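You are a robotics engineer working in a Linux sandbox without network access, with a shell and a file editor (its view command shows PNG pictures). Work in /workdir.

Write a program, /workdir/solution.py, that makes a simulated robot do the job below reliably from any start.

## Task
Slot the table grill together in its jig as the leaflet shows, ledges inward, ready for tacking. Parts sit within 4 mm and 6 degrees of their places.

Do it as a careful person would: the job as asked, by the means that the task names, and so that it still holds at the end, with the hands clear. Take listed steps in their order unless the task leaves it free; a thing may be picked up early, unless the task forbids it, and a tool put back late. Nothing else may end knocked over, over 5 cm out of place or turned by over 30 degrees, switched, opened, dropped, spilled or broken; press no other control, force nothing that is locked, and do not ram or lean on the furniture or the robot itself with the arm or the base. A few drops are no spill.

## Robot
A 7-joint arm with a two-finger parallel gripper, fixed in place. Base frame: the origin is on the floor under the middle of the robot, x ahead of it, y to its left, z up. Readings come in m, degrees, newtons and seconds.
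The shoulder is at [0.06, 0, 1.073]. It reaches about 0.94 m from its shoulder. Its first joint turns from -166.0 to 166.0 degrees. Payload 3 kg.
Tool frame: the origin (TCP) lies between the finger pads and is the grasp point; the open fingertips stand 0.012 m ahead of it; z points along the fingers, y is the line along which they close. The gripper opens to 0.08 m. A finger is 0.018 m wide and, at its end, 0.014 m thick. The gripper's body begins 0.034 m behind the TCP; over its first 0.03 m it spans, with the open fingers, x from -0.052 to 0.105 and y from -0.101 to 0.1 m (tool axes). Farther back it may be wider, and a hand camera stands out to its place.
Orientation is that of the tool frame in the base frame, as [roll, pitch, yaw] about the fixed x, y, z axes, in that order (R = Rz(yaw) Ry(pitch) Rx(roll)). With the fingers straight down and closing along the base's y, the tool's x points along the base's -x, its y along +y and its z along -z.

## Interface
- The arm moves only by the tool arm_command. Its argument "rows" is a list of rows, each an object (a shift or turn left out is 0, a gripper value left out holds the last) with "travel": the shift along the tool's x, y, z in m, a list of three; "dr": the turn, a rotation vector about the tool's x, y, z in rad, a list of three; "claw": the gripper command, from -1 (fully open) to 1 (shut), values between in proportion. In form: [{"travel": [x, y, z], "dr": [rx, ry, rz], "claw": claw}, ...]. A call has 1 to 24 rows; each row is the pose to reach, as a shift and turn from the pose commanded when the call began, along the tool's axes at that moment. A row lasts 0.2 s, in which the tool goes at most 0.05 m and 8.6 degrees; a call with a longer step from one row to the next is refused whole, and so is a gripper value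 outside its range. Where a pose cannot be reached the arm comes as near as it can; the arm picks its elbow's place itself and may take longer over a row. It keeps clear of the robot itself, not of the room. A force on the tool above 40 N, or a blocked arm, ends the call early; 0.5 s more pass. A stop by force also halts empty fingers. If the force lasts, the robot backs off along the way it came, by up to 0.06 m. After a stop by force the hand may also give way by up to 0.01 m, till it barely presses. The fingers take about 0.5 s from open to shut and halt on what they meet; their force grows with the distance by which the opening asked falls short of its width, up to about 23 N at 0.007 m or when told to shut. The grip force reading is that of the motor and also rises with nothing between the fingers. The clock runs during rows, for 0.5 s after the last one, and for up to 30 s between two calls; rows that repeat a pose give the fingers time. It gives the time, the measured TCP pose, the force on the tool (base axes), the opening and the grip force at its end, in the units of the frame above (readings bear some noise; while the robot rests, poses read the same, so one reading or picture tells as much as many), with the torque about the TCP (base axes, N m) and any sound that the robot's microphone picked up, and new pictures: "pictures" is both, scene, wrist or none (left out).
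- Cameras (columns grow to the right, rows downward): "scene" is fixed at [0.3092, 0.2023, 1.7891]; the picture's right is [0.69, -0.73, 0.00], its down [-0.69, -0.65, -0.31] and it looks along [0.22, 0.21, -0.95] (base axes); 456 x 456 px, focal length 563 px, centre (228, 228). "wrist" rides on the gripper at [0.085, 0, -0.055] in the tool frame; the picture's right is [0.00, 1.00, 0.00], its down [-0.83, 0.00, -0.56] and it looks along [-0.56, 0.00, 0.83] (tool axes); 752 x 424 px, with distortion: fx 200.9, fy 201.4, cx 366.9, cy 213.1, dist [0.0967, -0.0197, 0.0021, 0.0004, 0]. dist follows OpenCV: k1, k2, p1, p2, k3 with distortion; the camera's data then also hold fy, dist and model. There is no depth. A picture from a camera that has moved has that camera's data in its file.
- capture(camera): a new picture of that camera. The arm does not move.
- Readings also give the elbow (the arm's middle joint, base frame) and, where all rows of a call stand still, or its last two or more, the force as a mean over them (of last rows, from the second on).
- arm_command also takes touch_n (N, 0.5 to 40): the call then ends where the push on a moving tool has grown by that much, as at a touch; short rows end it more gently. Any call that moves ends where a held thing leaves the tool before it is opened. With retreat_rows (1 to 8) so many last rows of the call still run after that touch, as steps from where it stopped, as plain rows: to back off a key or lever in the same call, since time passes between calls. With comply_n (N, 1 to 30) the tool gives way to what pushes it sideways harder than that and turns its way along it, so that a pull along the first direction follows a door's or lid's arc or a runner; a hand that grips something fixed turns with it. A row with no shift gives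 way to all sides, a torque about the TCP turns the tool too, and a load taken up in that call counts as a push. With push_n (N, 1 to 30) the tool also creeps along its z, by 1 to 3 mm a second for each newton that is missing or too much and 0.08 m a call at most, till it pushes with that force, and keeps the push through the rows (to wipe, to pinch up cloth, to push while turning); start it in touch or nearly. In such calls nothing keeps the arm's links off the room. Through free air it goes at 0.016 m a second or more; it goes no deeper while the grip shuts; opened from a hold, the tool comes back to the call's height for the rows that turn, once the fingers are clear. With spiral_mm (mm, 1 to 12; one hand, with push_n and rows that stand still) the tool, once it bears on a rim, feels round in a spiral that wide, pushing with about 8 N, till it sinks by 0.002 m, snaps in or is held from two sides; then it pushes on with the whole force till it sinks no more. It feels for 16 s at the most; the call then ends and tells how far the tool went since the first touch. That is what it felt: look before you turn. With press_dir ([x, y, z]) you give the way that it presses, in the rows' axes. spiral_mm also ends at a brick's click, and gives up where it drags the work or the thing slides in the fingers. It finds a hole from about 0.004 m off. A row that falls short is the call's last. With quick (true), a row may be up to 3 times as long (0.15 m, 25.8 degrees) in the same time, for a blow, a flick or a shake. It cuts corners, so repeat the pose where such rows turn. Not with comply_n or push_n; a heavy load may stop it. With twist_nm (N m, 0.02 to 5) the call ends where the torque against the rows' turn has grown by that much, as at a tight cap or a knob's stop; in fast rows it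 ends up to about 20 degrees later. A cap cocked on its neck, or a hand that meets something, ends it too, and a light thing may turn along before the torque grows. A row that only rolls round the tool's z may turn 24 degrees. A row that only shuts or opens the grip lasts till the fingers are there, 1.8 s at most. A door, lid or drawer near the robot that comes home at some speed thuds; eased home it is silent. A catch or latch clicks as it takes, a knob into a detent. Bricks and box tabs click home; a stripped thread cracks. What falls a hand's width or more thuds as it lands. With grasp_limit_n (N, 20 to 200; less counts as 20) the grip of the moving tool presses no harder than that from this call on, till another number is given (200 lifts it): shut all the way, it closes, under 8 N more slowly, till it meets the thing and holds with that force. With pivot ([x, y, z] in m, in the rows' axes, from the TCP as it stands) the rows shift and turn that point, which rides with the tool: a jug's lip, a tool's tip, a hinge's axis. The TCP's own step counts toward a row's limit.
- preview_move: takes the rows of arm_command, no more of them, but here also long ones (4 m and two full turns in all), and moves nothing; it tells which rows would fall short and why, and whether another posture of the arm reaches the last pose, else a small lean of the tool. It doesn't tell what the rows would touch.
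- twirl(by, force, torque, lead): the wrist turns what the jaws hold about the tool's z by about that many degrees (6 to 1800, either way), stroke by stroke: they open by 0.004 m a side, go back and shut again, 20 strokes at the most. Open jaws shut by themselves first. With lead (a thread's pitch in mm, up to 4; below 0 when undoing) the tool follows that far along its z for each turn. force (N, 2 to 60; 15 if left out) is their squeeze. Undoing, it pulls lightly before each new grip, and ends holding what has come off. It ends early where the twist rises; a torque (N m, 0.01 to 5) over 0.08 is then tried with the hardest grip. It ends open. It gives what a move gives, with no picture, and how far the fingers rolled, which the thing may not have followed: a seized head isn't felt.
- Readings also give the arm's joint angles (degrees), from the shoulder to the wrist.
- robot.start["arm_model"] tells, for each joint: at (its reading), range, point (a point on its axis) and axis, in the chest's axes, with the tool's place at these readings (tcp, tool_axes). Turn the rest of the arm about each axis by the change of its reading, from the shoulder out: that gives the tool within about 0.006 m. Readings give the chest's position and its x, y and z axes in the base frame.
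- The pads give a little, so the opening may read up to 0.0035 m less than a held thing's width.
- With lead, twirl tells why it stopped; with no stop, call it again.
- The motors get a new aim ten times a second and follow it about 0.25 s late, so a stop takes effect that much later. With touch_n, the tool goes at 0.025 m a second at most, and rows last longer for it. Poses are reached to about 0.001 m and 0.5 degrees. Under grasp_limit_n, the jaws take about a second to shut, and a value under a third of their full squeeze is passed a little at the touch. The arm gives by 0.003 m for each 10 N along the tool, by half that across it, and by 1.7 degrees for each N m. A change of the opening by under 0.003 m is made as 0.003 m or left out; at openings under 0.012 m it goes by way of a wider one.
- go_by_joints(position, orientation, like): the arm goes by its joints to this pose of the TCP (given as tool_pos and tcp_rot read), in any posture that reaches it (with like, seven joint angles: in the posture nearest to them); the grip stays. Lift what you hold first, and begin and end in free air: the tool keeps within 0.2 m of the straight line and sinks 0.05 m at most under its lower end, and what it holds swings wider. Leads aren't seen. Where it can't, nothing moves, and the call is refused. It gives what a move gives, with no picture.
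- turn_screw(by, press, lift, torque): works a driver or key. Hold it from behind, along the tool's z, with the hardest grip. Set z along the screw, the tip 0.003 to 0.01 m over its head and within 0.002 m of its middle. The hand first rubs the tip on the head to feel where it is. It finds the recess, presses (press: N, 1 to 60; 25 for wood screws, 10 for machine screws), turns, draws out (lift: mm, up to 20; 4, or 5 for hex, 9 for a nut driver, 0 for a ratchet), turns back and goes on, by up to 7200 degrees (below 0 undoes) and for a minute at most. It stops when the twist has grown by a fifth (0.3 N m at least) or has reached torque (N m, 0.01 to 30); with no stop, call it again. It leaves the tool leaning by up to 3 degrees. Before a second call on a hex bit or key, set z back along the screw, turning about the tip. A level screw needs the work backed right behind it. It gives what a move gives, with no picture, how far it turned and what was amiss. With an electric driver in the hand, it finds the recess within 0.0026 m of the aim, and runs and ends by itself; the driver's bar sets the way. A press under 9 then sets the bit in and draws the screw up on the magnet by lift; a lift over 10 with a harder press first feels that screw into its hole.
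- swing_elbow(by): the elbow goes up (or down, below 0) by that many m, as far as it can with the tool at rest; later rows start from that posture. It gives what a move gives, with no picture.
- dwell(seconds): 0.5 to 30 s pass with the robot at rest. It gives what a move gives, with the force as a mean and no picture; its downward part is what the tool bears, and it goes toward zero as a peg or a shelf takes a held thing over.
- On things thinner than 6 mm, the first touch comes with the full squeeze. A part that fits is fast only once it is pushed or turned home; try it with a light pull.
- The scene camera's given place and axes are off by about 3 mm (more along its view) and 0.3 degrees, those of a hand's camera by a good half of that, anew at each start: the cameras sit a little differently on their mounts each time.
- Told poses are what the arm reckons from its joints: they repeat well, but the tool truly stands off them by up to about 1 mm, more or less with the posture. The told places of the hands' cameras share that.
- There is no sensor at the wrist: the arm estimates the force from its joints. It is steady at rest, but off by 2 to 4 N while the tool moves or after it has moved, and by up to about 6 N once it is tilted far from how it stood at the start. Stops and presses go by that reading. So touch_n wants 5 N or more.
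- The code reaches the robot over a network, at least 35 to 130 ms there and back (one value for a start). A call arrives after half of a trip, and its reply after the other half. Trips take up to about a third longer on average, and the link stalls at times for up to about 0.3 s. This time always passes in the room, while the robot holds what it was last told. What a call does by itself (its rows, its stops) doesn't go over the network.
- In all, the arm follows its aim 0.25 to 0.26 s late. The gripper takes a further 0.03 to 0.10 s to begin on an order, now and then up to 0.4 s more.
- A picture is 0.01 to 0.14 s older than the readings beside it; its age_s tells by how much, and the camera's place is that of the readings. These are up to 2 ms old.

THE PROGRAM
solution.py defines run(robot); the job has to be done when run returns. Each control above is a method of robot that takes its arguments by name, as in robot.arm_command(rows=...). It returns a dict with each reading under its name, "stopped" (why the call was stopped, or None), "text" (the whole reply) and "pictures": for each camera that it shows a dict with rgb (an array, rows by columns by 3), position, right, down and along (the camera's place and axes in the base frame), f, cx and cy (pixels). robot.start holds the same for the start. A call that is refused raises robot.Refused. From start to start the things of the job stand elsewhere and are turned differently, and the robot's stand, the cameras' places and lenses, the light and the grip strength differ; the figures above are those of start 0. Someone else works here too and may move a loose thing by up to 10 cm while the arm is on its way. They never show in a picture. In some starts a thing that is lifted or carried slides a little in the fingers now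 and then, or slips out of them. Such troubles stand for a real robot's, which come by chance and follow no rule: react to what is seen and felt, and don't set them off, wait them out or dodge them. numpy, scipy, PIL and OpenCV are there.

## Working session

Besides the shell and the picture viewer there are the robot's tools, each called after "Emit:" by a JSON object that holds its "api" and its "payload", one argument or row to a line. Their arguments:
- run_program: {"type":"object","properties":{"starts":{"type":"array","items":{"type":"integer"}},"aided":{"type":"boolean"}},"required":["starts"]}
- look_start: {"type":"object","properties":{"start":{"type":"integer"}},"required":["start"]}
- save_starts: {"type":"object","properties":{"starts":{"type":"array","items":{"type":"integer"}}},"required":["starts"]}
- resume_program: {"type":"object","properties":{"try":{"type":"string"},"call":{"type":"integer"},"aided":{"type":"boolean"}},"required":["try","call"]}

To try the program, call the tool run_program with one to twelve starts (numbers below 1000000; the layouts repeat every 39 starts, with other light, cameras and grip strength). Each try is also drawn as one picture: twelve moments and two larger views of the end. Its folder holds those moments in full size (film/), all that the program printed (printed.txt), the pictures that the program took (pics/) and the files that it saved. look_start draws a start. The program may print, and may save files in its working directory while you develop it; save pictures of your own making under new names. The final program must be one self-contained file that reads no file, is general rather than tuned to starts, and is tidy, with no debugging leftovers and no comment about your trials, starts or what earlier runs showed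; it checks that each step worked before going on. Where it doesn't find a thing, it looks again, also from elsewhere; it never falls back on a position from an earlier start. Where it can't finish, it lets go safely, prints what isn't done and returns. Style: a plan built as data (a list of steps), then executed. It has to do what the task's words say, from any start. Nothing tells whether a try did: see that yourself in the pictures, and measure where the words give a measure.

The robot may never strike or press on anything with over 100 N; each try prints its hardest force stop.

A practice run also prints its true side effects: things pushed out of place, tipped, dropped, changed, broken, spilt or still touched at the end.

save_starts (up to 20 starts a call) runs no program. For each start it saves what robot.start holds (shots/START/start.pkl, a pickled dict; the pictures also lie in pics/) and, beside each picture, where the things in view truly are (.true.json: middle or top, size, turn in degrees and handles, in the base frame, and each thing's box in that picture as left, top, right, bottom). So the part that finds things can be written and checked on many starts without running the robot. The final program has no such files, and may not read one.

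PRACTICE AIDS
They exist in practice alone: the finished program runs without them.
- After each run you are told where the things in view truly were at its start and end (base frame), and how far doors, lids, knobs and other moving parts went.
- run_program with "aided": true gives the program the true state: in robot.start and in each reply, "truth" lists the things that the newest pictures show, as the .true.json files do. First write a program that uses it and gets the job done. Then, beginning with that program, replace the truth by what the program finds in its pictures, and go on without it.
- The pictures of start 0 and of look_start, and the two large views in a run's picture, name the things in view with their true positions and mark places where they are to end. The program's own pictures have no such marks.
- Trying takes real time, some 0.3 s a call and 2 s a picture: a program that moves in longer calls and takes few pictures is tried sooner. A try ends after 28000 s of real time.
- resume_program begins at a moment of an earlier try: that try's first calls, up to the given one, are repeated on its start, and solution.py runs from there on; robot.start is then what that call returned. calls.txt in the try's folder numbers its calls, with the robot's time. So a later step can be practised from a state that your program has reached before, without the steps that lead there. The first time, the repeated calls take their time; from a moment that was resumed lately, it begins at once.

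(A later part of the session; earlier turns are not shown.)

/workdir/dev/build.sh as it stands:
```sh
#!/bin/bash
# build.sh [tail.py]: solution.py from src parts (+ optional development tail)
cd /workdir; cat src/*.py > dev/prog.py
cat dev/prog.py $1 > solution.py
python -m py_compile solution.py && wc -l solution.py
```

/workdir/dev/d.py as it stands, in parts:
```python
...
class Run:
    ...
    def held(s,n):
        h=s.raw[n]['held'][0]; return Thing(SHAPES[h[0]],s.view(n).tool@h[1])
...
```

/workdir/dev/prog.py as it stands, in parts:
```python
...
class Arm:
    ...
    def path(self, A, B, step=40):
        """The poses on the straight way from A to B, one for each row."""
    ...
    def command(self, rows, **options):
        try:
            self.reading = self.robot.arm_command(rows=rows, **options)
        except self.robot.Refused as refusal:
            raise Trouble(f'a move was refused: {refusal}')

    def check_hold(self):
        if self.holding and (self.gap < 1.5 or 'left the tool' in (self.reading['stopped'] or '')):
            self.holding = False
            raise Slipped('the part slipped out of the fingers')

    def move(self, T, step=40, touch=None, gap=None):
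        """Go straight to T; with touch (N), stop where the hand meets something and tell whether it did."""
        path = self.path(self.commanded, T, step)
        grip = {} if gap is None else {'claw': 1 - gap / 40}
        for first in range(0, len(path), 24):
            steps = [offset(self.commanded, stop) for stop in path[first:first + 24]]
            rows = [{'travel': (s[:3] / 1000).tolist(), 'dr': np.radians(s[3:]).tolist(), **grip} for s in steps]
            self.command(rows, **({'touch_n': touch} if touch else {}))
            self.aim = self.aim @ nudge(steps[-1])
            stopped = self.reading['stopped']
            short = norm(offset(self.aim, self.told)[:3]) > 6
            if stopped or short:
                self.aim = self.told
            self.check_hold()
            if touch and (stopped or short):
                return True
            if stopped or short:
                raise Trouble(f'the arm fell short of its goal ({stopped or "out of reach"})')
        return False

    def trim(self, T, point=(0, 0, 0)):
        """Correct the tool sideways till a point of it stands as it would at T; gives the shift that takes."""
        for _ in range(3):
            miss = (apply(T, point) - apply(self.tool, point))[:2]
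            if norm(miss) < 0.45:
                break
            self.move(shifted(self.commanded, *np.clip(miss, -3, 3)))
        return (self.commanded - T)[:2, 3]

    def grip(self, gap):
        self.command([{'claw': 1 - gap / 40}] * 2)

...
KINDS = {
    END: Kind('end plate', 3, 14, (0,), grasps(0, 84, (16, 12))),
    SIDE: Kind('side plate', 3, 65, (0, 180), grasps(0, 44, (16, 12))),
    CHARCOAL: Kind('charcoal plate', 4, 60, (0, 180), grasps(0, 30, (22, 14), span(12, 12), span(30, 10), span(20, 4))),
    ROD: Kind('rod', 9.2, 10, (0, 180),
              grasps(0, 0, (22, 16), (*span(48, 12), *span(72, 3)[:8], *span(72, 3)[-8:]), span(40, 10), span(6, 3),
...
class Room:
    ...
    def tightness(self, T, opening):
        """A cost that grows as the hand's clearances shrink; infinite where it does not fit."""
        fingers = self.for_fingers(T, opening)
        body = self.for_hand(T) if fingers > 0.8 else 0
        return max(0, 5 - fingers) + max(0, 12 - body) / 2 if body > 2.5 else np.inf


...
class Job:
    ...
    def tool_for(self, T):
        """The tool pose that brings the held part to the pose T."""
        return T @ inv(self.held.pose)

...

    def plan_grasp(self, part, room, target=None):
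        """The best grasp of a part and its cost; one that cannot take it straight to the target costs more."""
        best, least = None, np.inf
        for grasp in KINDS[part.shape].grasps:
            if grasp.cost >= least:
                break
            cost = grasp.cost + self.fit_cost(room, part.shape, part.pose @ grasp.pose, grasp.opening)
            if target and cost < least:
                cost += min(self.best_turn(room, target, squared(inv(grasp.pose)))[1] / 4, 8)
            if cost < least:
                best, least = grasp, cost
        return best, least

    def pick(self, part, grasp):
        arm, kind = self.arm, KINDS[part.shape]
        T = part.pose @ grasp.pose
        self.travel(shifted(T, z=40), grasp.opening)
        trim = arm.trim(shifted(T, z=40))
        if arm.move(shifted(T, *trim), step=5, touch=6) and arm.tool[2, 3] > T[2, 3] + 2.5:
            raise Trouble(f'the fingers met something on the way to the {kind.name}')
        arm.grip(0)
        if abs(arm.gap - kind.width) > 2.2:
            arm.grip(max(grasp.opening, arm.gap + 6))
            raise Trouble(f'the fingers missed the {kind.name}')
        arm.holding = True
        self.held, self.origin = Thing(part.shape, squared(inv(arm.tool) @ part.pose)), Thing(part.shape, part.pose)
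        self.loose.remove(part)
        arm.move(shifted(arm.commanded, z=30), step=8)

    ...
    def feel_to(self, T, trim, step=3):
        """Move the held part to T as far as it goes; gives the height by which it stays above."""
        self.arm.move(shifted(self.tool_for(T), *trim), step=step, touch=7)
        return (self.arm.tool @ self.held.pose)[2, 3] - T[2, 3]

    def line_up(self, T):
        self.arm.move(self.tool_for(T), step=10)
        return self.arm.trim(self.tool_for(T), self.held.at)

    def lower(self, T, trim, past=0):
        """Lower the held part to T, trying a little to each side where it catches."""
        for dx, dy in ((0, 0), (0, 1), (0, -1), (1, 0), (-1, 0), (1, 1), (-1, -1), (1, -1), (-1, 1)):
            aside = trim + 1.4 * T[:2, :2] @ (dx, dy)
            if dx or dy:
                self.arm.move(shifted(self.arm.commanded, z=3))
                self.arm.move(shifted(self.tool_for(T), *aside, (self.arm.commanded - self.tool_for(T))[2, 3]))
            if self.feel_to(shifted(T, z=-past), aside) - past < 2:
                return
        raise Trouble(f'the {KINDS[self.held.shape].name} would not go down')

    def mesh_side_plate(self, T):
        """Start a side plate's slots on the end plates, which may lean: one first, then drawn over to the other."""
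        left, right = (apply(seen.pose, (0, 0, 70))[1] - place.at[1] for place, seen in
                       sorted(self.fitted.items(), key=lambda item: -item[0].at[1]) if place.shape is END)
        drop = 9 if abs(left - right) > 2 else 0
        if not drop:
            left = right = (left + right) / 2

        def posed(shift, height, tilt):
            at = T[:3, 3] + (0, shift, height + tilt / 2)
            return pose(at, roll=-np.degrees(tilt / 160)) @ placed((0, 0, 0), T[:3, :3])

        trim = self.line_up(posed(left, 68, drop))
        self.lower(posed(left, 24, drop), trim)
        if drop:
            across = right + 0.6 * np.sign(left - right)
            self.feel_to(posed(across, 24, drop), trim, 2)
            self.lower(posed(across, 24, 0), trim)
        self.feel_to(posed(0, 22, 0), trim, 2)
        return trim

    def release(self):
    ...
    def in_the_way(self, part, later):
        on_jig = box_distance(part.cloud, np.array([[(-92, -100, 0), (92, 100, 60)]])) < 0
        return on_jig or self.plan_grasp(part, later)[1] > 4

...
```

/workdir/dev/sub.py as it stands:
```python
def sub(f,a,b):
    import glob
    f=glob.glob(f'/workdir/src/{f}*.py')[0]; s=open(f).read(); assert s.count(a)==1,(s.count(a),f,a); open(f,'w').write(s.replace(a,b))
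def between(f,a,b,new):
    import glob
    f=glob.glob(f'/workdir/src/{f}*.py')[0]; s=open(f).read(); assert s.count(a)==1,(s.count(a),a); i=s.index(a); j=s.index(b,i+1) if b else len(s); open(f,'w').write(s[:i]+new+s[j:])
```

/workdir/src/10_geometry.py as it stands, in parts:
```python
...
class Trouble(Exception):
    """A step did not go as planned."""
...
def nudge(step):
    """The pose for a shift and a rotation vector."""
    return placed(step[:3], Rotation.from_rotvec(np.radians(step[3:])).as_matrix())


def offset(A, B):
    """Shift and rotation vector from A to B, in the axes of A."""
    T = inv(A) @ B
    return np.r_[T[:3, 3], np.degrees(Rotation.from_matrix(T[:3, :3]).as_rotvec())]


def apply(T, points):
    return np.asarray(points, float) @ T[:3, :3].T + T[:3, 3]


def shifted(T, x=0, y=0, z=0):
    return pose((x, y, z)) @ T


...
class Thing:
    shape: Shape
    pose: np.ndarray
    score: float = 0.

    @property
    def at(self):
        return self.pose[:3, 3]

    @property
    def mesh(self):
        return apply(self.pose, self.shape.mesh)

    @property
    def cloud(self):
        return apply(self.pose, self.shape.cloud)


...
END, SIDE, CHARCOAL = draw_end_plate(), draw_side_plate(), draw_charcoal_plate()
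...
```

```bash
cd /workdir/dev && python - <<'EOF'
from sub import *
between('40','    def move(self','    def trim(','''    def follow(self, path, touch, gap):
        """Send the rows of a path; tells whether the robot stopped on the way."""
        grip = {} if gap is None else {'claw': 1 - gap / 40}
        for first in range(0, len(path), 24):
            steps = [offset(self.commanded, stop) for stop in path[first:first + 24]]
            rows = [{'travel': (s[:3] / 1000).tolist(), 'dr': np.radians(s[3:]).tolist(), **grip} for s in steps]
            self.command(rows, **({'touch_n': touch} if touch else {}))
            stopped = self.reading['stopped']
            self.aim = self.told if stopped else self.aim @ nudge(steps[-1])
            self.check_hold()
            if stopped or self.lag > 8:
                return bool(stopped)
        return False

    def move(self, T, step=40, gap=None):
        """Go straight to T through free air."""
        for allowed in (2.5, 6):
            if self.follow(self.path(self.commanded, T, step), None, gap):
                raise Trouble(f'the arm was stopped ({self.reading["stopped"]})')
            if self.lag < allowed:
                return
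            if norm(self.reading['wrist_force']) > 8:
                raise Trouble('the hand met something')
            self.aim = self.told
        raise Trouble('the arm does not reach that far')

    def feel(self, T, step=3, touch=7):
        """Go slowly to T or till the hand meets something; tells whether it did."""
        return self.follow(self.path(self.commanded, T, step), touch, None) or self.lag > 4

''')
sub('40','''    @property
    def gap(self):''','''    @property
    def lag(self):
        return norm(offset(self.aim, self.told)[:3])

    @property
    def gap(self):''')
sub('60','arm.move(shifted(T, *trim), step=5, touch=6)','arm.feel(shifted(T, *trim), 5, 6)')
sub('60','self.arm.move(shifted(self.tool_for(T), *trim), step=step, touch=7)','self.arm.feel(shifted(self.tool_for(T), *trim), step)')
sub('60','''        self.arm.move(self.tool_for(T), step=10)
''','''        if self.feel_to(T, (0, 0), 5) > 3:
            raise Trouble(f'the {KINDS[self.held.shape].name} met something above its place')
''')
sub('60','''    def plan_grasp(self, part, room, target=None):''','''    def plan_grasp(self, part, room, target=None, limit=np.inf):''')
sub('60','best, least = None, np.inf','best, least = None, limit')
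sub('60','self.plan_grasp(part, later)[1] > 4','self.plan_grasp(part, later, limit=4)[0] is None')
EOF
./build.sh dev/t_log.py
```

```text
1485 solution.py
```

Emit:
{"api": "run_program", "payload": {
  "starts": [0],
  "aided": true
}}

```text
start 0: the program ran to its end; ended at 504 s after 246 calls; force stops 0; side effects: none; picture: runs/013_start0/film.png
truly, at the start (base frame, m): end plate middle [0.358, 0.568, 0.798], turned 45.0 degrees; side plate middle [0.296, 0.631, 0.778], turned 45.0 degrees; grill handle middle [0.287, 0.408, 0.752], turned 55.0 degrees; end plate middle [0.388, 0.538, 0.798], turned 45.0 degrees; side plate middle [0.326, 0.6, 0.778], turned 45.0 degrees; grill handle middle [0.364, 0.333, 0.752], turned -104.0 degrees; charcoal plate middle [0.758, 0.31, 0.754], turned 8.0 degrees; grill rod middle [0.541, 0.237, 0.76], turned 45.0 degrees; grill rod middle [0.569, 0.209, 0.76], turned 45.0 degrees; grill rod middle [0.528, 0.421, 0.753], turned 153.0 degrees; grill rod middle [0.609, 0.509, 0.751], turned 177.0 degrees; grill rod middle [0.661, 0.105, 0.745], turned -135.0 degrees; short mitred tube middle [0.698, 0.059, 0.75], turned 45.0 degrees
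truly, at the end (base frame, m): end plate middle [0.468, 0.487, 0.8], turned -135.0 degrees; side plate middle [0.478, 0.392, 0.82], turned -45.0 degrees; grill handle middle [0.287, 0.408, 0.752], turned 55.0 degrees; end plate middle [0.572, 0.382, 0.8], turned 45.0 degrees; side plate middle [0.562, 0.477, 0.82], turned 135.0 degrees; grill handle middle [0.364, 0.333, 0.752], turned -104.0 degrees; charcoal plate middle [0.52, 0.435, 0.867], turned -135.0 degrees; grill rod middle [0.541, 0.237, 0.76], turned 45.0 degrees; grill rod middle [0.569, 0.209, 0.76], turned 45.0 degrees; grill rod middle [0.599, 0.181, 0.76], turned 45.0 degrees; grill rod middle [0.627, 0.153, 0.76], turned 45.0 degrees; grill rod middle [0.661, 0.105, 0.745], turned -135.0 degrees; long mitred tube middle [0.822, 0.182, 0.75], turned 45.0 degrees; short mitred tube middle [0.698, 0.059, 0.75], turned 45.0 degrees; leaflet middle [0.654, 0.739, 0.873], turned -41.0 degrees; long mitred tube middle [0.858, 0.146, 0.75], turned 45.0 degrees
fit the charcoal plate: the part slipped out of the fingers
fit the charcoal plate: no charcoal plate was found
fit the charcoal plate: no charcoal plate was found
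fit the charcoal plate: no charcoal plate was found
Not done: fit the charcoal plate, fit rod 1, fit rod 2, fit rod 3, fit rod 4, fit rod 5, fit the right handle, fit the left handle
time 503.6 cpu 101 views 65 calls 245
```

```bash
cd /workdir && awk '/fit END/&&!f{f=1} f' runs/013_start0/log.txt | grep -v '  \. \|plan_grasp' | cut -c1-200 | head -120
```

```text
 169.4 c67  fit END(0.0 -80.0 8.0 | 0.0 0.0 0.0)s0.00
 169.4 c67   take END(-19.9 160.3 6.6 | -0.1 -0.0 0.1)s0.63 END(0.0 -80.0 8.0 | 0.0 0.0 0.0)s0.00
 169.4 c67    locate END(-19.9 160.3 6.6 | -0.1 -0.0 0.1)s0.63
 177.4 c70     look 20 tool(-20.2 215.8 166.2 | -0.0 0.0 -0.2) gap 79.6
 179.9 c72     look 21 tool(-20.1 105.6 166.6 | 0.0 0.0 -0.2) gap 79.6
 179.9 c72    locate -> END(-19.7 160.3 6.6 | -0.1 -0.1 -0.1)s0.63  
 179.9 c72    pick END(-19.7 160.3 6.6 | -0.1 -0.1 -0.1)s0.63 G(0.0 0.0 84.0 | 0.0 0.0 0.0) o16 c0.0
 189.2 c77   put END(0.0 -80.0 8.0 | 0.0 0.0 0.0)s0.00 14 False
 189.2 c77    hover END(0.0 -80.0 8.0 | 0.0 0.0 0.0)s0.00 14
 195.8 c81      look 22 tool(0.1 -79.5 130.1 | -0.2 0.1 -0.1) gap 2.8
 195.8 c81     read_grip -> None END(0.1 0.1 83.6 | 180.0 -0.0 180.0)s0.75 
 195.8 c81    hover -> (0.0 -80.0 8.0 | 0.0 0.0 0.0)  
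 195.8 c81    line_up (0.0 -80.0 25.0 | 0.0 0.0 0.0)
 195.8 c81     feel_to (0.0 -80.0 25.0 | 0.0 0.0 0.0) [0, 0] 5
 199.6 c82     feel_to -> 0.10  
 199.6 c82    line_up -> [ 0. -0.]  
 199.6 c82    lower (0.0 -80.0 8.0 | 0.0 0.0 0.0) [ 0. -0.] 2
 199.6 c82     feel_to (0.0 -80.0 6.0 | 0.0 0.0 0.0) [ 0. -0.]
 202.3 c83         STOP stopped in row 9: the force on the tool changed by as much as was asked; the commanded pose now lies on the row's line, as far along as the tool got tool(0.7 -79.9 92.1 | -0.2 
 202.3 c83     feel_to -> 2.50  
 202.3 c83    release
 205.4 c85   put -> True  
 205.4 c85   check END(0.0 -80.0 8.0 | 0.0 0.0 0.0)s0.00
 208.2 c88    look 23 tool(-0.8 -35.0 170.3 | 0.3 -0.0 -0.1) gap 79.6
 208.2 c88    inspect END(0.0 -80.0 8.0 | 0.0 0.0 0.0)s0.00 [v23] -> True END(0.3 -80.3 8.8 | -0.1 0.0 -3.3)s0.74 
 208.2 c88   check -> True  
 208.2 c88  fit -> None  cpu 4
 208.2 c88  fit END(0.0 80.0 8.0 | 180.0 0.0 0.0)s0.00
 208.2 c88   take END(-20.0 203.3 6.5 | -0.1 -0.0 0.1)s0.51 END(0.0 80.0 8.0 | 180.0 0.0 0.0)s0.00
 208.2 c88    locate END(-20.0 203.3 6.5 | -0.1 -0.0 0.1)s0.51
 212.2 c90     look 24 tool(-21.6 257.8 167.1 | 0.3 -0.0 -0.0) gap 79.6
 214.8 c92     look 25 tool(-21.4 148.4 167.2 | 0.3 0.0 -0.0) gap 79.6
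 214.8 c92    locate -> END(-19.8 203.3 6.7 | -0.1 -0.0 -0.1)s0.51  
 214.8 c92    pick END(-19.8 203.3 6.7 | -0.1 -0.0 -0.1)s0.51 G(0.0 0.0 84.0 | 180.0 0.0 0.0) o16 c0.1
 229.9 c99   put END(0.0 80.0 8.0 | 180.0 0.0 0.0)s0.00 14 False
 229.9 c99    hover END(0.0 80.0 8.0 | 180.0 0.0 0.0)s0.00 14
 241.2 c104     look 26 tool(-0.7 80.2 130.9 | 0.5 0.2 0.1) gap 2.8
 241.2 c104    read_grip -> None END(0.4 0.0 83.8 | 0.0 0.1 -179.9)s0.75 
 241.2 c104   hover -> (0.0 80.0 8.0 | 180.0 0.0 0.0)  
 241.2 c104   line_up (0.0 80.0 25.0 | 180.0 0.0 0.0)
 241.2 c104    feel_to (0.0 80.0 25.0 | 180.0 0.0 0.0) [0, 0] 5
 244.8 c105    feel_to -> 0.29  
 247.3 c108   line_up -> [0.5 0.3]  
 247.3 c108   lower (0.0 80.0 8.0 | 180.0 0.0 0.0) [0.5 0.3] 2
 247.3 c108    feel_to (0.0 80.0 6.0 | 180.0 0.0 0.0) [0.5 0.3]
 249.9 c109        STOP stopped in row 9: the force on the tool changed by as much as was asked; the commanded pose now lies on the row's line, as far along as the tool got tool(0.1 80.1 92.5 | 0.1 -0
 249.9 c109    feel_to -> 2.69  
 249.9 c109   release
 253.0 c111  put -> True  
 253.0 c111  check END(0.0 80.0 8.0 | 180.0 0.0 0.0)s0.00
 255.8 c114   look 27 tool(0.5 35.2 169.9 | 0.2 0.2 -0.0) gap 80.0
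 255.8 c114   inspect END(0.0 80.0 8.0 | 180.0 0.0 0.0)s0.00 [v27] -> True END(-0.9 80.3 8.8 | -180.0 -0.2 -3.1)s0.67 
 255.8 c114  check -> True  
 255.8 c114 fit -> None  cpu 3
 255.8 c114 fit SIDE(60.0 0.0 48.0 | 90.0 0.0 0.0)s0.00
 255.8 c114  take SIDE(-19.6 254.8 6.0 | 179.9 0.1 -0.2)s0.38 SIDE(60.0 0.0 48.0 | 90.0 0.0 0.0)s0.00
 255.8 c114   locate SIDE(-19.6 254.8 6.0 | 179.9 0.1 -0.2)s0.38
 259.2 c116    look 28 tool(-20.2 199.4 144.9 | 0.2 0.2 0.0) gap 80.0
 261.7 c118    look 29 tool(-20.2 309.9 144.9 | 0.2 0.2 0.0) gap 80.0
 261.7 c118   locate -> SIDE(-19.3 254.3 6.5 | -0.1 -0.0 -0.1)s0.38  
 261.7 c118   pick SIDE(-19.3 254.3 6.5 | -0.1 -0.0 -0.1)s0.38 G(0.0 0.0 44.0 | 0.0 0.0 0.0) o16 c0.0
 271.4 c124  put SIDE(60.0 0.0 48.0 | 90.0 0.0 0.0)s0.00 65 True
 271.4 c124   hover SIDE(60.0 0.0 48.0 | 90.0 0.0 0.0)s0.00 65
 277.6 c127     look 30 tool(60.8 0.4 181.1 | 90.1 0.0 0.3) gap 2.8
 277.6 c127    read_grip -> None SIDE(0.4 -0.1 43.4 | 180.0 0.2 179.7)s0.76 
 277.6 c127   hover -> (60.0 0.0 48.0 | 90.0 0.0 0.0)  
 277.6 c127   mesh_side_plate (60.0 0.0 48.0 | 90.0 0.0 0.0)
 277.6 c127    line_up (60.0 -3.4 120.5 | 90.0 3.2 0.0)
 277.6 c127     feel_to (60.0 -3.4 120.5 | 90.0 3.2 0.0) [0, 0] 5
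 280.9 c128     feel_to -> -0.44  
 280.9 c128    line_up -> [-0. -0.]  
 280.9 c128    lower (60.0 -3.4 76.5 | 90.0 3.2 0.0) [-0. -0.]
 280.9 c128     feel_to (60.0 -3.4 76.5 | 90.0 3.2 0.0) [-0. -0.]
 284.9 c129     feel_to -> -0.14  
 284.9 c129    feel_to (60.0 3.1 76.5 | 90.0 3.2 0.0) [-0. -0.] 2
 286.7 c130    feel_to -> -0.34  
 286.7 c130    lower (60.0 3.1 72.0 | 90.0 0.0 0.0) [-0. -0.]
 286.7 c130     feel_to (60.0 3.1 72.0 | 90.0 0.0 0.0) [-0. -0.]
 287.7 c131     feel_to -> -0.04  
 287.7 c131    feel_to (60.0 0.0 70.0 | 90.0 0.0 0.0) [-0. -0.] 2
 288.8 c132    feel_to -> -0.35  
 288.8 c132   mesh_side_plate -> [-0. -0.]  
 288.8 c132   lower (60.0 0.0 48.0 | 90.0 0.0 0.0) [-0. -0.] 2
 288.8 c132    feel_to (60.0 0.0 46.0 | 90.0 0.0 0.0) [-0. -0.]
 291.6 c133        STOP stopped in row 10: the force on the tool changed by as much as was asked; the commanded pose now lies on the row's line, as far along as the tool got tool(60.4 -0.1 92.5 | 90.1
 291.6 c133    feel_to -> 3.05  
 291.6 c133   release
 294.6 c135  put -> True  
 294.6 c135  check SIDE(60.0 0.0 48.0 | 90.0 0.0 0.0)s0.00
 297.9 c138   look 31 tool(14.6 -0.0 169.6 | 90.1 -0.1 0.1) gap 80.0
 297.9 c138   inspect SIDE(60.0 0.0 48.0 | 90.0 0.0 0.0)s0.00 [v31] -> True SIDE(60.4 -0.5 48.4 | 90.1 0.1 -0.1)s0.79 
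 297.9 c138  check -> True  
 297.9 c138 fit -> None  cpu 3
 297.9 c138 fit SIDE(-60.0 0.0 48.0 | 90.0 0.0 0.0)s0.00
 297.9 c138  take SIDE(-19.8 297.6 6.3 | -0.1 -0.0 0.2)s0.48 SIDE(-60.0 0.0 48.0 | 90.0 0.0 0.0)s0.00
 297.9 c138   locate SIDE(-19.8 297.6 6.3 | -0.1 -0.0 0.2)s0.48
 302.6 c140    look 32 tool(-20.7 353.2 145.5 | 180.0 -0.1 0.1) gap 80.0
 305.2 c142    look 33 tool(-20.5 242.9 145.3 | 180.0 -0.1 0.1) gap 80.0
 305.2 c142   locate -> SIDE(-19.4 297.4 6.9 | 180.0 0.0 -0.1)s0.48  
 305.2 c142   pick SIDE(-19.4 297.4 6.9 | 180.0 0.0 -0.1)s0.48 G(0.0 0.0 44.0 | 0.0 0.0 0.0) o16 c0.0
 316.3 c150  put SIDE(-60.0 0.0 48.0 | 90.0 0.0 0.0)s0.00 65 True
 316.3 c150   hover SIDE(-60.0 0.0 48.0 | 90.0 0.0 0.0)s0.00 65
 322.3 c153     look 34 tool(-60.3 -0.3 181.5 | 90.3 0.1 -0.1) gap 2.8
 322.3 c153    read_grip -> None SIDE(-0.4 -0.1 43.8 | 180.0 -0.1 179.8)s0.76 
 322.3 c153   hover -> (-60.0 0.0 48.0 | 90.0 0.0 0.0)  
 322.3 c153   mesh_side_plate (-60.0 0.0 48.0 | 90.0 0.0 0.0)
 322.3 c153    line_up (-60.0 -3.4 120.5 | 90.0 3.2 0.0)
 322.3 c153     feel_to (-60.0 -3.4 120.5 | 90.0 3.2 0.0) [0, 0] 5
 325.5 c154     feel_to -> -0.46  
 328.0 c157    line_up -> [ 0.3 -1. ]  
 328.0 c157    lower (-60.0 -3.4 76.5 | 90.0 3.2 0.0) [ 0.3 -1. ]
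 328.0 c157     feel_to (-60.0 -3.4 76.5 | 90.0 3.2 0.0) [ 0.3 -1. ]
 332.2 c158         STOP stopped in row 17: the force on the tool changed by as much as was asked; the commanded pose now lies on the row's line, as far along as the tool got tool(-59.9 -2.2 122.6 | 9
 332.2 c158     feel_to -> 2.33  
 333.9 c160     feel_to (-60.0 -3.4 76.5 | 90.0 3.2 0.0) [-1.1 -1. ]
 334.9 c161     feel_to -> 1.04  
 334.9 c161    feel_to (-60.0 3.1 76.5 | 90.0 3.2 0.0) [ 0.3 -1. ] 2
 336.7 c162    feel_to -> 0.08  
 336.7 c162    lower (-60.0 3.1 72.0 | 90.0 0.0 0.0) [ 0.3 -1. ]
 336.7 c162     feel_to (-60.0 3.1 72.0 | 90.0 0.0 0.0) [ 0.3 -1. ]
```

```bash
cd /workdir && awk '/fit CHARCOAL/&&!f{f=1} f' runs/013_start0/log.txt | cut -c1-330 | head -52
```

```text
 347.8 c170 fit CHARCOAL(0.0 0.0 53.0 | 90.0 0.0 0.0)s0.00
 347.8 c170  plan_grasp CHARCOAL(79.7 -256.7 -0.5 | 143.0 0.2 -0.0)s0.69 room CHARCOAL(0.0 0.0 53.0 | 90.0 0.0 0.0)s0.00 -> [G(0.0 0.0 30.0 | 0.0 0.0 0.0) o22 c0.0, 1.15]  
 347.8 c170  take CHARCOAL(79.7 -256.7 -0.5 | 143.0 0.2 -0.0)s0.69 CHARCOAL(0.0 0.0 53.0 | 90.0 0.0 0.0)s0.00
 347.8 c170   locate CHARCOAL(79.7 -256.7 -0.5 | 143.0 0.2 -0.0)s0.69
 351.2 c171       . 10 tool(46.1 -301.5 143.0 | 143.2 -0.3 -0.0) F [0.0, 0.0, 0.5] gap 80.0 0.0N J [2, 52, 26, 71, -23, 61, -157]
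 352.0 c172    look 36 tool(46.3 -301.2 143.2 | 143.1 -0.3 0.1) gap 80.0
 353.7 c173       . 5 tool(112.6 -214.0 143.3 | 143.1 -0.3 0.1) F [0.0, -0.5, 0.3] gap 80.0 0.1N J [13, 60, 25, 56, -24, 68, -151]
 354.6 c174    look 37 tool(112.3 -212.8 143.3 | 143.1 -0.3 0.1) gap 80.0
 354.6 c174   locate -> CHARCOAL(80.1 -257.1 -0.2 | 143.0 -0.1 0.1)s0.69  
 354.6 c174   plan_grasp CHARCOAL(80.1 -257.1 -0.2 | 143.0 -0.1 0.1)s0.69 room CHARCOAL(0.0 0.0 53.0 | 90.0 0.0 0.0)s0.00 -> [G(0.0 0.0 30.0 | 0.0 0.0 0.0) o22 c0.0, 1.15]  
 354.6 c174   pick CHARCOAL(80.1 -257.1 -0.2 | 143.0 -0.1 0.1)s0.69 G(0.0 0.0 30.0 | 0.0 0.0 0.0) o22 c0.0
 356.7 c175       . 2 tool(80.1 -257.3 143.3 | 143.2 -0.3 0.1) F [0.9, -1.2, -1.6] gap 21.8 0.1N J [7, 55, 26, 65, -23, 64, -154]
 357.7 c176       . 2 tool(80.2 -257.6 68.7 | 143.2 -0.3 0.1) F [1.3, -0.6, 0.2] gap 21.8 0.0N J [8, 62, 24, 63, -25, 58, -153]
 358.6 c177       . 1 tool(79.5 -257.2 67.8 | 143.2 -0.3 0.1) F [1.1, -0.2, -0.9] gap 21.8 0.0N J [8, 62, 24, 64, -25, 58, -153]
 359.4 c178       . 1 tool(80.7 -256.0 67.5 | 143.2 -0.4 0.1) F [1.6, -0.8, -1.4] gap 21.8 0.0N J [8, 62, 24, 63, -25, 58, -153]
 360.2 c179       . 1 tool(79.5 -257.9 67.8 | 143.2 -0.3 0.1) F [0.8, 0.2, -2.1] gap 21.8 0.0N J [8, 62, 24, 64, -25, 58, -153]
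 362.8 c180       . 10 tool(80.2 -257.2 28.5 | 143.2 -0.4 0.1) F [0.6, -0.7, 0.5] gap 21.8 0.1N J [9, 66, 23, 61, -26, 56, -153]
 364.0 c181       . 2 tool(80.1 -257.3 27.7 | 143.1 -0.3 0.1) F [1.3, -1.2, 0.5] gap 4.0 23.2N J [9, 67, 23, 61, -26, 56, -153]
 365.8 c182       . 6 tool(80.6 -257.4 58.5 | 143.2 -0.4 0.1) F [0.8, 0.2, -2.7] gap 4.0 23.2N J [9, 63, 24, 63, -25, 58, -153]
 365.8 c182  put CHARCOAL(0.0 0.0 53.0 | 90.0 0.0 0.0)s0.00 60 False
 365.8 c182   hover CHARCOAL(0.0 0.0 53.0 | 90.0 0.0 0.0)s0.00 60
 365.8 c182  put -> False  
 365.8 c182  lay_aside
 365.8 c182   put CHARCOAL(0.0 0.0 113.0 | 0.0 0.0 0.0)s0.00 8
 365.8 c182    hover CHARCOAL(0.0 0.0 113.0 | 0.0 0.0 0.0)s0.00 8
 367.6 c183        . 5 tool(80.2 -257.6 161.1 | 143.2 -0.4 0.1) F [0.1, 0.7, -3.2] gap 4.0 22.8N J [7, 54, 26, 64, -23, 66, -154]
 372.6 c184        . 22 tool(-0.3 -0.6 173.6 | 0.0 -0.1 0.4) F [0.7, -1.0, -0.9] gap 4.0 22.7N J [34, 25, 9, 108, -5, 46, 1]
 373.2 c185         STOP stopped in row 1: the held thing left the tool; the commanded pose is now the measured one tool(0.3 -0.7 173.6 | 0.1 -0.1 0.4) F [2.0, -1.5, 1.0] gap 0.0 []
 373.2 c185     read_grip !! Slipped the part slipped out of the fingers
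 373.2 c185    hover !! Slipped the part slipped out of the fingers
 373.2 c185   put !! Slipped the part slipped out of the fingers
 373.2 c185  lay_aside !! Slipped the part slipped out of the fingers
 373.2 c185 fit !! Slipped the part slipped out of the fingers
 373.2 c185 recover
 375.1 c186     . 6 tool(0.6 -0.2 204.0 | 0.1 -0.1 0.4) F [-0.2, -1.1, -0.8] gap 0.0 17.9N J [34, 22, 10, 107, -4, 50, 1]
 375.1 c186 fit CHARCOAL(0.0 0.0 53.0 | 90.0 0.0 0.0)s0.00
 375.1 c186  survey
 377.7 c187      . 10 tool(30.3 -291.1 187.3 | 0.3 9.7 0.6) F [-0.8, -1.3, -0.4] gap 80.0 0.1N J [18, 48, 3, 64, -6, 76, -22]
 378.5 c188      . 1 tool(30.8 -288.7 190.0 | -0.3 10.2 -0.3) F [0.4, 0.2, 0.6] gap 80.0 0.0N J [19, 48, 2, 64, -6, 76, -21]
 379.3 c189   look 38 tool(30.6 -289.1 190.1 | -0.3 10.1 -0.3) gap 80.0
 381.5 c190      . 7 tool(-139.9 -329.7 191.7 | -0.3 10.1 -0.3) F [0.6, 0.2, 0.6] gap 80.0 0.0N J [10, 22, 0, 107, -7, 58, -29]
 382.4 c191   look 39 tool(-139.6 -329.6 191.7 | -0.3 10.1 -0.3) gap 80.0
 384.8 c192      . 9 tool(-148.8 -88.7 191.3 | -0.3 10.1 -0.3) F [-0.6, -0.5, 0.8] gap 80.0 0.0N J [23, 7, 10, 129, -4, 52, -8]
 385.7 c193   look 40 tool(-148.8 -89.0 191.0 | -0.2 10.1 -0.3) gap 80.0
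 388.1 c194      . 9 tool(-148.2 161.0 190.2 | -0.2 10.1 -0.3) F [0.7, -0.3, 0.1] gap 80.0 0.1N J [38, 9, 23, 127, -1, 53, 17]
 388.9 c195   look 41 tool(-148.2 161.0 190.2 | -0.2 10.1 -0.3) gap 80.0
 390.8 c196      . 6 tool(-8.8 200.9 188.7 | -0.2 10.5 -0.4) F [1.3, -1.4, -0.3] gap 80.0 0.1N J [43, 33, 20, 92, -9, 66, 21]
 391.6 c197   look 42 tool(-9.0 200.8 189.0 | -0.2 10.4 -0.3) gap 80.0
 394.5 c198      . 11 tool(60.9 -129.7 189.1 | -0.2 10.4 -0.2) F [1.0, -0.4, -0.1] gap 80.0 0.1N J [25, 44, 12, 72, -11, 74, -6]
 395.3 c199   look 43 tool(61.0 -129.5 189.5 | -0.2 10.4 -0.3) gap 80.0
 397.4 c200      . 7 tool(61.8 60.9 188.4 | -0.3 10.4 -0.4) F [0.2, -1.7, -0.6] gap 80.0 0.0N J [37, 42, 15, 77, -10, 72, 9]
 398.2 c201      . 1 tool(59.3 60.0 190.5 | 0.4 9.8 0.2) F [1.0, -0.5, -0.5] gap 80.0 0.1N J [36, 41, 16, 78, -10, 71, 8]
```

View /workdir/runs/013_start0/film.png

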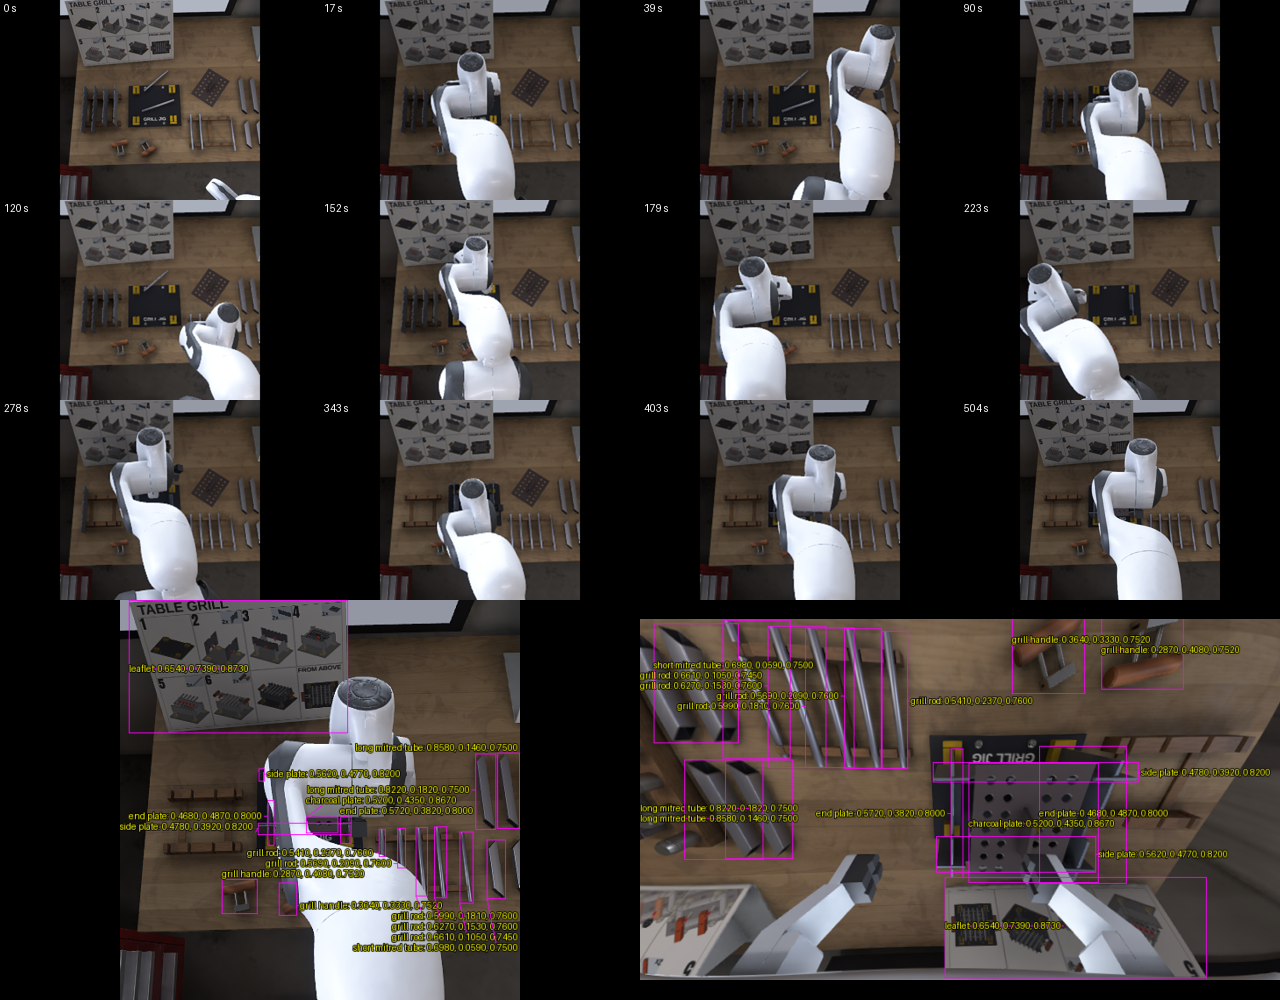

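```bash
cd /workdir/dev && python - <<'EOF'
from sub import *
between('40','    def trim(','    def grip(','''    def trim(self, T, point=(0, 0, 0)):
        """Correct the tool till a point of it stands as it would at T; gives the shift that takes."""
        for _ in range(3):
            miss = apply(T, point) - apply(self.tool, point)
            if norm(miss * (1, 1, 0.7)) < 0.6:
                break
            self.move(shifted(self.commanded, *np.clip(0.8 * miss, -3, 3)))
        return (self.commanded - T)[:3, 3]

''')
sub('50','if body > 2.5 else','if body > 1.5 else')
sub('60',"self.feel_to(T, (0, 0), 5)","self.feel_to(T, (0, 0, 0), 5)")
sub('60',"""            aside = trim + 1.4 * T[:2, :2] @ (dx, dy)
""","""            aside = trim + 1.4 * T[:3, :2] @ (dx, dy) * (1, 1, 0)
""")
sub('60',"shifted(self.tool_for(T), *aside, (self.arm","shifted(self.tool_for(T), *aside[:2], (self.arm")
sub('60',"""        self.feel_to(posed(0, 22, 0), trim, 2)
""","""        self.feel_to(posed(0, 22, 0), trim, 2)
        self.fitted.update({place: place for place in self.fitted if place.shape is END})
""")
EOF
./build.sh dev/t_log.py
```

```text
1486 solution.py
```

Emit:
{"api": "run_program", "payload": {
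  "starts": [1,2,3],
  "aided": true
}}

```text
start 1: the program ran to its end; ended at 358 s after 158 calls; force stops 0; side effects: none; picture: runs/014_start1/film.png
truly, at the start (base frame, m): end plate middle [0.322, 0.604, 0.798], turned 45.0 degrees; side plate middle [0.26, 0.666, 0.778], turned 45.0 degrees; grill handle middle [0.221, 0.453, 0.752], turned 67.0 degrees; end plate middle [0.353, 0.573, 0.798], turned 45.0 degrees; side plate middle [0.291, 0.636, 0.778], turned 45.0 degrees; grill handle middle [0.424, 0.295, 0.752], turned -111.0 degrees; charcoal plate middle [0.719, 0.332, 0.754], turned 27.0 degrees; grill rod middle [0.441, 0.44, 0.753], turned -60.0 degrees; grill rod middle [0.575, 0.531, 0.751], turned -16.0 degrees; grill rod middle [0.483, 0.48, 0.753], turned 127.0 degrees; grill rod middle [0.59, 0.187, 0.76], turned 45.0 degrees; grill rod middle [0.636, 0.139, 0.745], turned -127.0 degrees; short mitred tube middle [0.663, 0.094, 0.75], turned 45.0 degrees
truly, at the end (base frame, m): end plate middle [0.322, 0.604, 0.798], turned 45.0 degrees; side plate middle [0.26, 0.666, 0.778], turned 45.0 degrees; grill handle middle [0.221, 0.453, 0.752], turned 67.0 degrees; end plate middle [0.537, 0.418, 0.8], turned 45.0 degrees; side plate middle [0.291, 0.636, 0.778], turned 45.0 degrees; grill handle middle [0.424, 0.295, 0.752], turned -111.0 degrees; charcoal plate middle [0.719, 0.332, 0.754], turned 27.0 degrees; grill rod middle [0.532, 0.243, 0.76], turned -135.0 degrees; grill rod middle [0.506, 0.274, 0.76], turned -135.0 degrees; grill rod middle [0.56, 0.214, 0.76], turned 45.0 degrees; grill rod middle [0.59, 0.187, 0.76], turned 45.0 degrees; grill rod middle [0.636, 0.139, 0.745], turned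 -127.0 degrees; leaflet middle [0.778, 0.608, 0.873], turned -38.0 degrees
fit the left end plate: there is no room to grasp the end plate
fit the left end plate: there is no room to grasp the end plate
fit the left end plate: there is no room to grasp the end plate
fit the left end plate: there is no room to grasp the end plate
Not done: fit the left end plate, fit the far side plate, fit the near side plate, fit the charcoal plate, fit rod 1, fit rod 2, fit rod 3, fit rod 4, fit rod 5, fit the right handle, fit the left handle
time 357.9 cpu 56 views 35 calls 157

start 2: the program ran to its end; ended at 152 s after 69 calls; force stops 0; side effects: none; picture: runs/014_start2/film.png
truly, at the start (base frame, m): end plate middle [0.555, 0.099, 0.798], turned 0.0 degrees; side plate middle [0.555, 0.187, 0.778], turned 0.0 degrees; grill handle middle [0.385, -0.01, 0.752], turned 134.0 degrees; end plate middle [0.555, 0.056, 0.798], turned 0.0 degrees; side plate middle [0.555, 0.144, 0.778], turned 0.0 degrees; grill handle middle [0.402, -0.123, 0.752], turned 100.0 degrees; charcoal plate middle [0.606, -0.389, 0.754], turned -89.0 degrees; grill rod middle [0.519, -0.074, 0.753], turned -110.0 degrees; grill rod middle [0.45, -0.305, 0.76], turned 0.0 degrees; grill rod middle [0.45, -0.345, 0.76], turned 0.0 degrees; grill rod middle [0.444, -0.384, 0.76], turned 0.0 degrees; grill rod middle [0.713, -0.295, 0.745], turned -75.0 degrees
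truly, at the end (base frame, m): end plate middle [0.555, 0.099, 0.798], turned 0.0 degrees; side plate middle [0.555, 0.187, 0.778], turned 0.0 degrees; grill handle middle [0.385, -0.01, 0.752], turned 134.0 degrees; end plate middle [0.555, 0.056, 0.798], turned 0.0 degrees; side plate middle [0.555, 0.144, 0.778], turned 0.0 degrees; grill handle middle [0.402, -0.123, 0.752], turned 100.0 degrees; charcoal plate middle [0.606, -0.389, 0.754], turned -89.0 degrees; grill rod middle [0.519, -0.074, 0.753], turned -110.0 degrees; grill rod middle [0.45, -0.305, 0.76], turned 0.0 degrees; grill rod middle [0.45, -0.345, 0.76], turned 0.0 degrees; grill rod middle [0.444, -0.384, 0.76], turned 0.0 degrees; grill rod middle [0.713, -0.295, 0.745], turned -75.0 degrees; leaflet middle [0.888, -0.246, 0.873], turned -90.0 degrees; short mitred tube middle [0.435, -0.502, 0.75], turned 0.0 degrees; long mitred tube middle [0.61, -0.502, 0.75], turned 0.0 degrees
clear the jig: the fingers met something on the way to the rod
clear the jig: the fingers met something on the way to the rod
clear the jig: the fingers met something on the way to the rod
clear the jig: the fingers met something on the way to the rod
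Not done: clear the jig, fit the right end plate, fit the left end plate, fit the far side plate, fit the near side plate, fit the charcoal plate, fit rod 1, fit rod 2, fit rod 3, fit rod 4, fit rod 5, fit the right handle, fit the left handle
time 151.8 cpu 43 views 23 calls 68

start 3: the program ran to its end; ended at 413 s after 222 calls; force stops 0; side effects: none; picture: runs/014_start3/film.png
truly, at the start (base frame, m): end plate middle [0.555, 0.099, 0.798], turned 0.0 degrees; side plate middle [0.555, 0.187, 0.778], turned 0.0 degrees; grill handle middle [0.412, 0.056, 0.752], turned 150.0 degrees; end plate middle [0.555, 0.056, 0.798], turned 0.0 degrees; side plate middle [0.555, 0.144, 0.778], turned 0.0 degrees; grill handle middle [0.4, -0.19, 0.752], turned -138.0 degrees; charcoal plate middle [0.662, -0.357, 0.754], turned 88.0 degrees; grill rod middle [0.402, -0.386, 0.76], turned -180.0 degrees; grill rod middle [0.547, -0.193, 0.753], turned -140.0 degrees; grill rod middle [0.45, -0.345, 0.76], turned 0.0 degrees; grill rod middle [0.491, -0.471, 0.745], turned -61.0 degrees; grill rod middle [0.574, -0.388, 0.745], turned -91.0 degrees; short mitred tube middle [0.435, -0.502, 0.75], turned 0.0 degrees; short mitred tube middle [0.435, -0.554, 0.75], turned 0.0 degrees; locating peg middle [0.405, -0.615, 0.772], turned -90.0 degrees; locating peg middle [0.453, -0.615, 0.772], turned -90.0 degrees
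truly, at the end (base frame, m): end plate middle [0.575, -0.036, 0.8], turned -180.0 degrees; side plate middle [0.515, -0.11, 0.82], turned -90.0 degrees; end plate middle [0.575, -0.184, 0.8], turned 0.0 degrees; side plate middle [0.634, -0.11, 0.82], turned 90.0 degrees; grill handle middle [0.4, -0.19, 0.752], turned -138.0 degrees; charcoal plate middle [0.662, -0.356, 0.754], turned 88.0 degrees; grill rod middle [0.402, -0.386, 0.76], turned -180.0 degrees; grill rod middle [0.45, -0.304, 0.76], turned 180.0 degrees; grill rod middle [0.45, -0.345, 0.76], turned 0.0 degrees; grill rod middle [0.491, -0.471, 0.745], turned -61.0 degrees; grill rod middle [0.574, -0.388, 0.745], turned -91.0 degrees; long mitred tube middle [0.61, -0.502, 0.75], turned 0.0 degrees; long mitred tube middle [0.61, -0.554, 0.75], turned 0.0 degrees; locating peg middle [0.645, -0.615, 0.772], turned -90.0 degrees; locating peg middle [0.597, -0.615, 0.772], turned -90.0 degrees; leaflet middle [0.875, -0.1, 0.873], turned -97.0 degrees
fit the charcoal plate: the part slipped out of the fingers
fit the charcoal plate: the arm does not reach that far
fit the charcoal plate: the arm does not reach that far
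fit the charcoal plate: the arm does not reach that far
Not done: fit the charcoal plate, fit rod 1, fit rod 2, fit rod 3, fit rod 4, fit rod 5, fit the right handle, fit the left handle
time 412.6 cpu 74 views 48 calls 221
```

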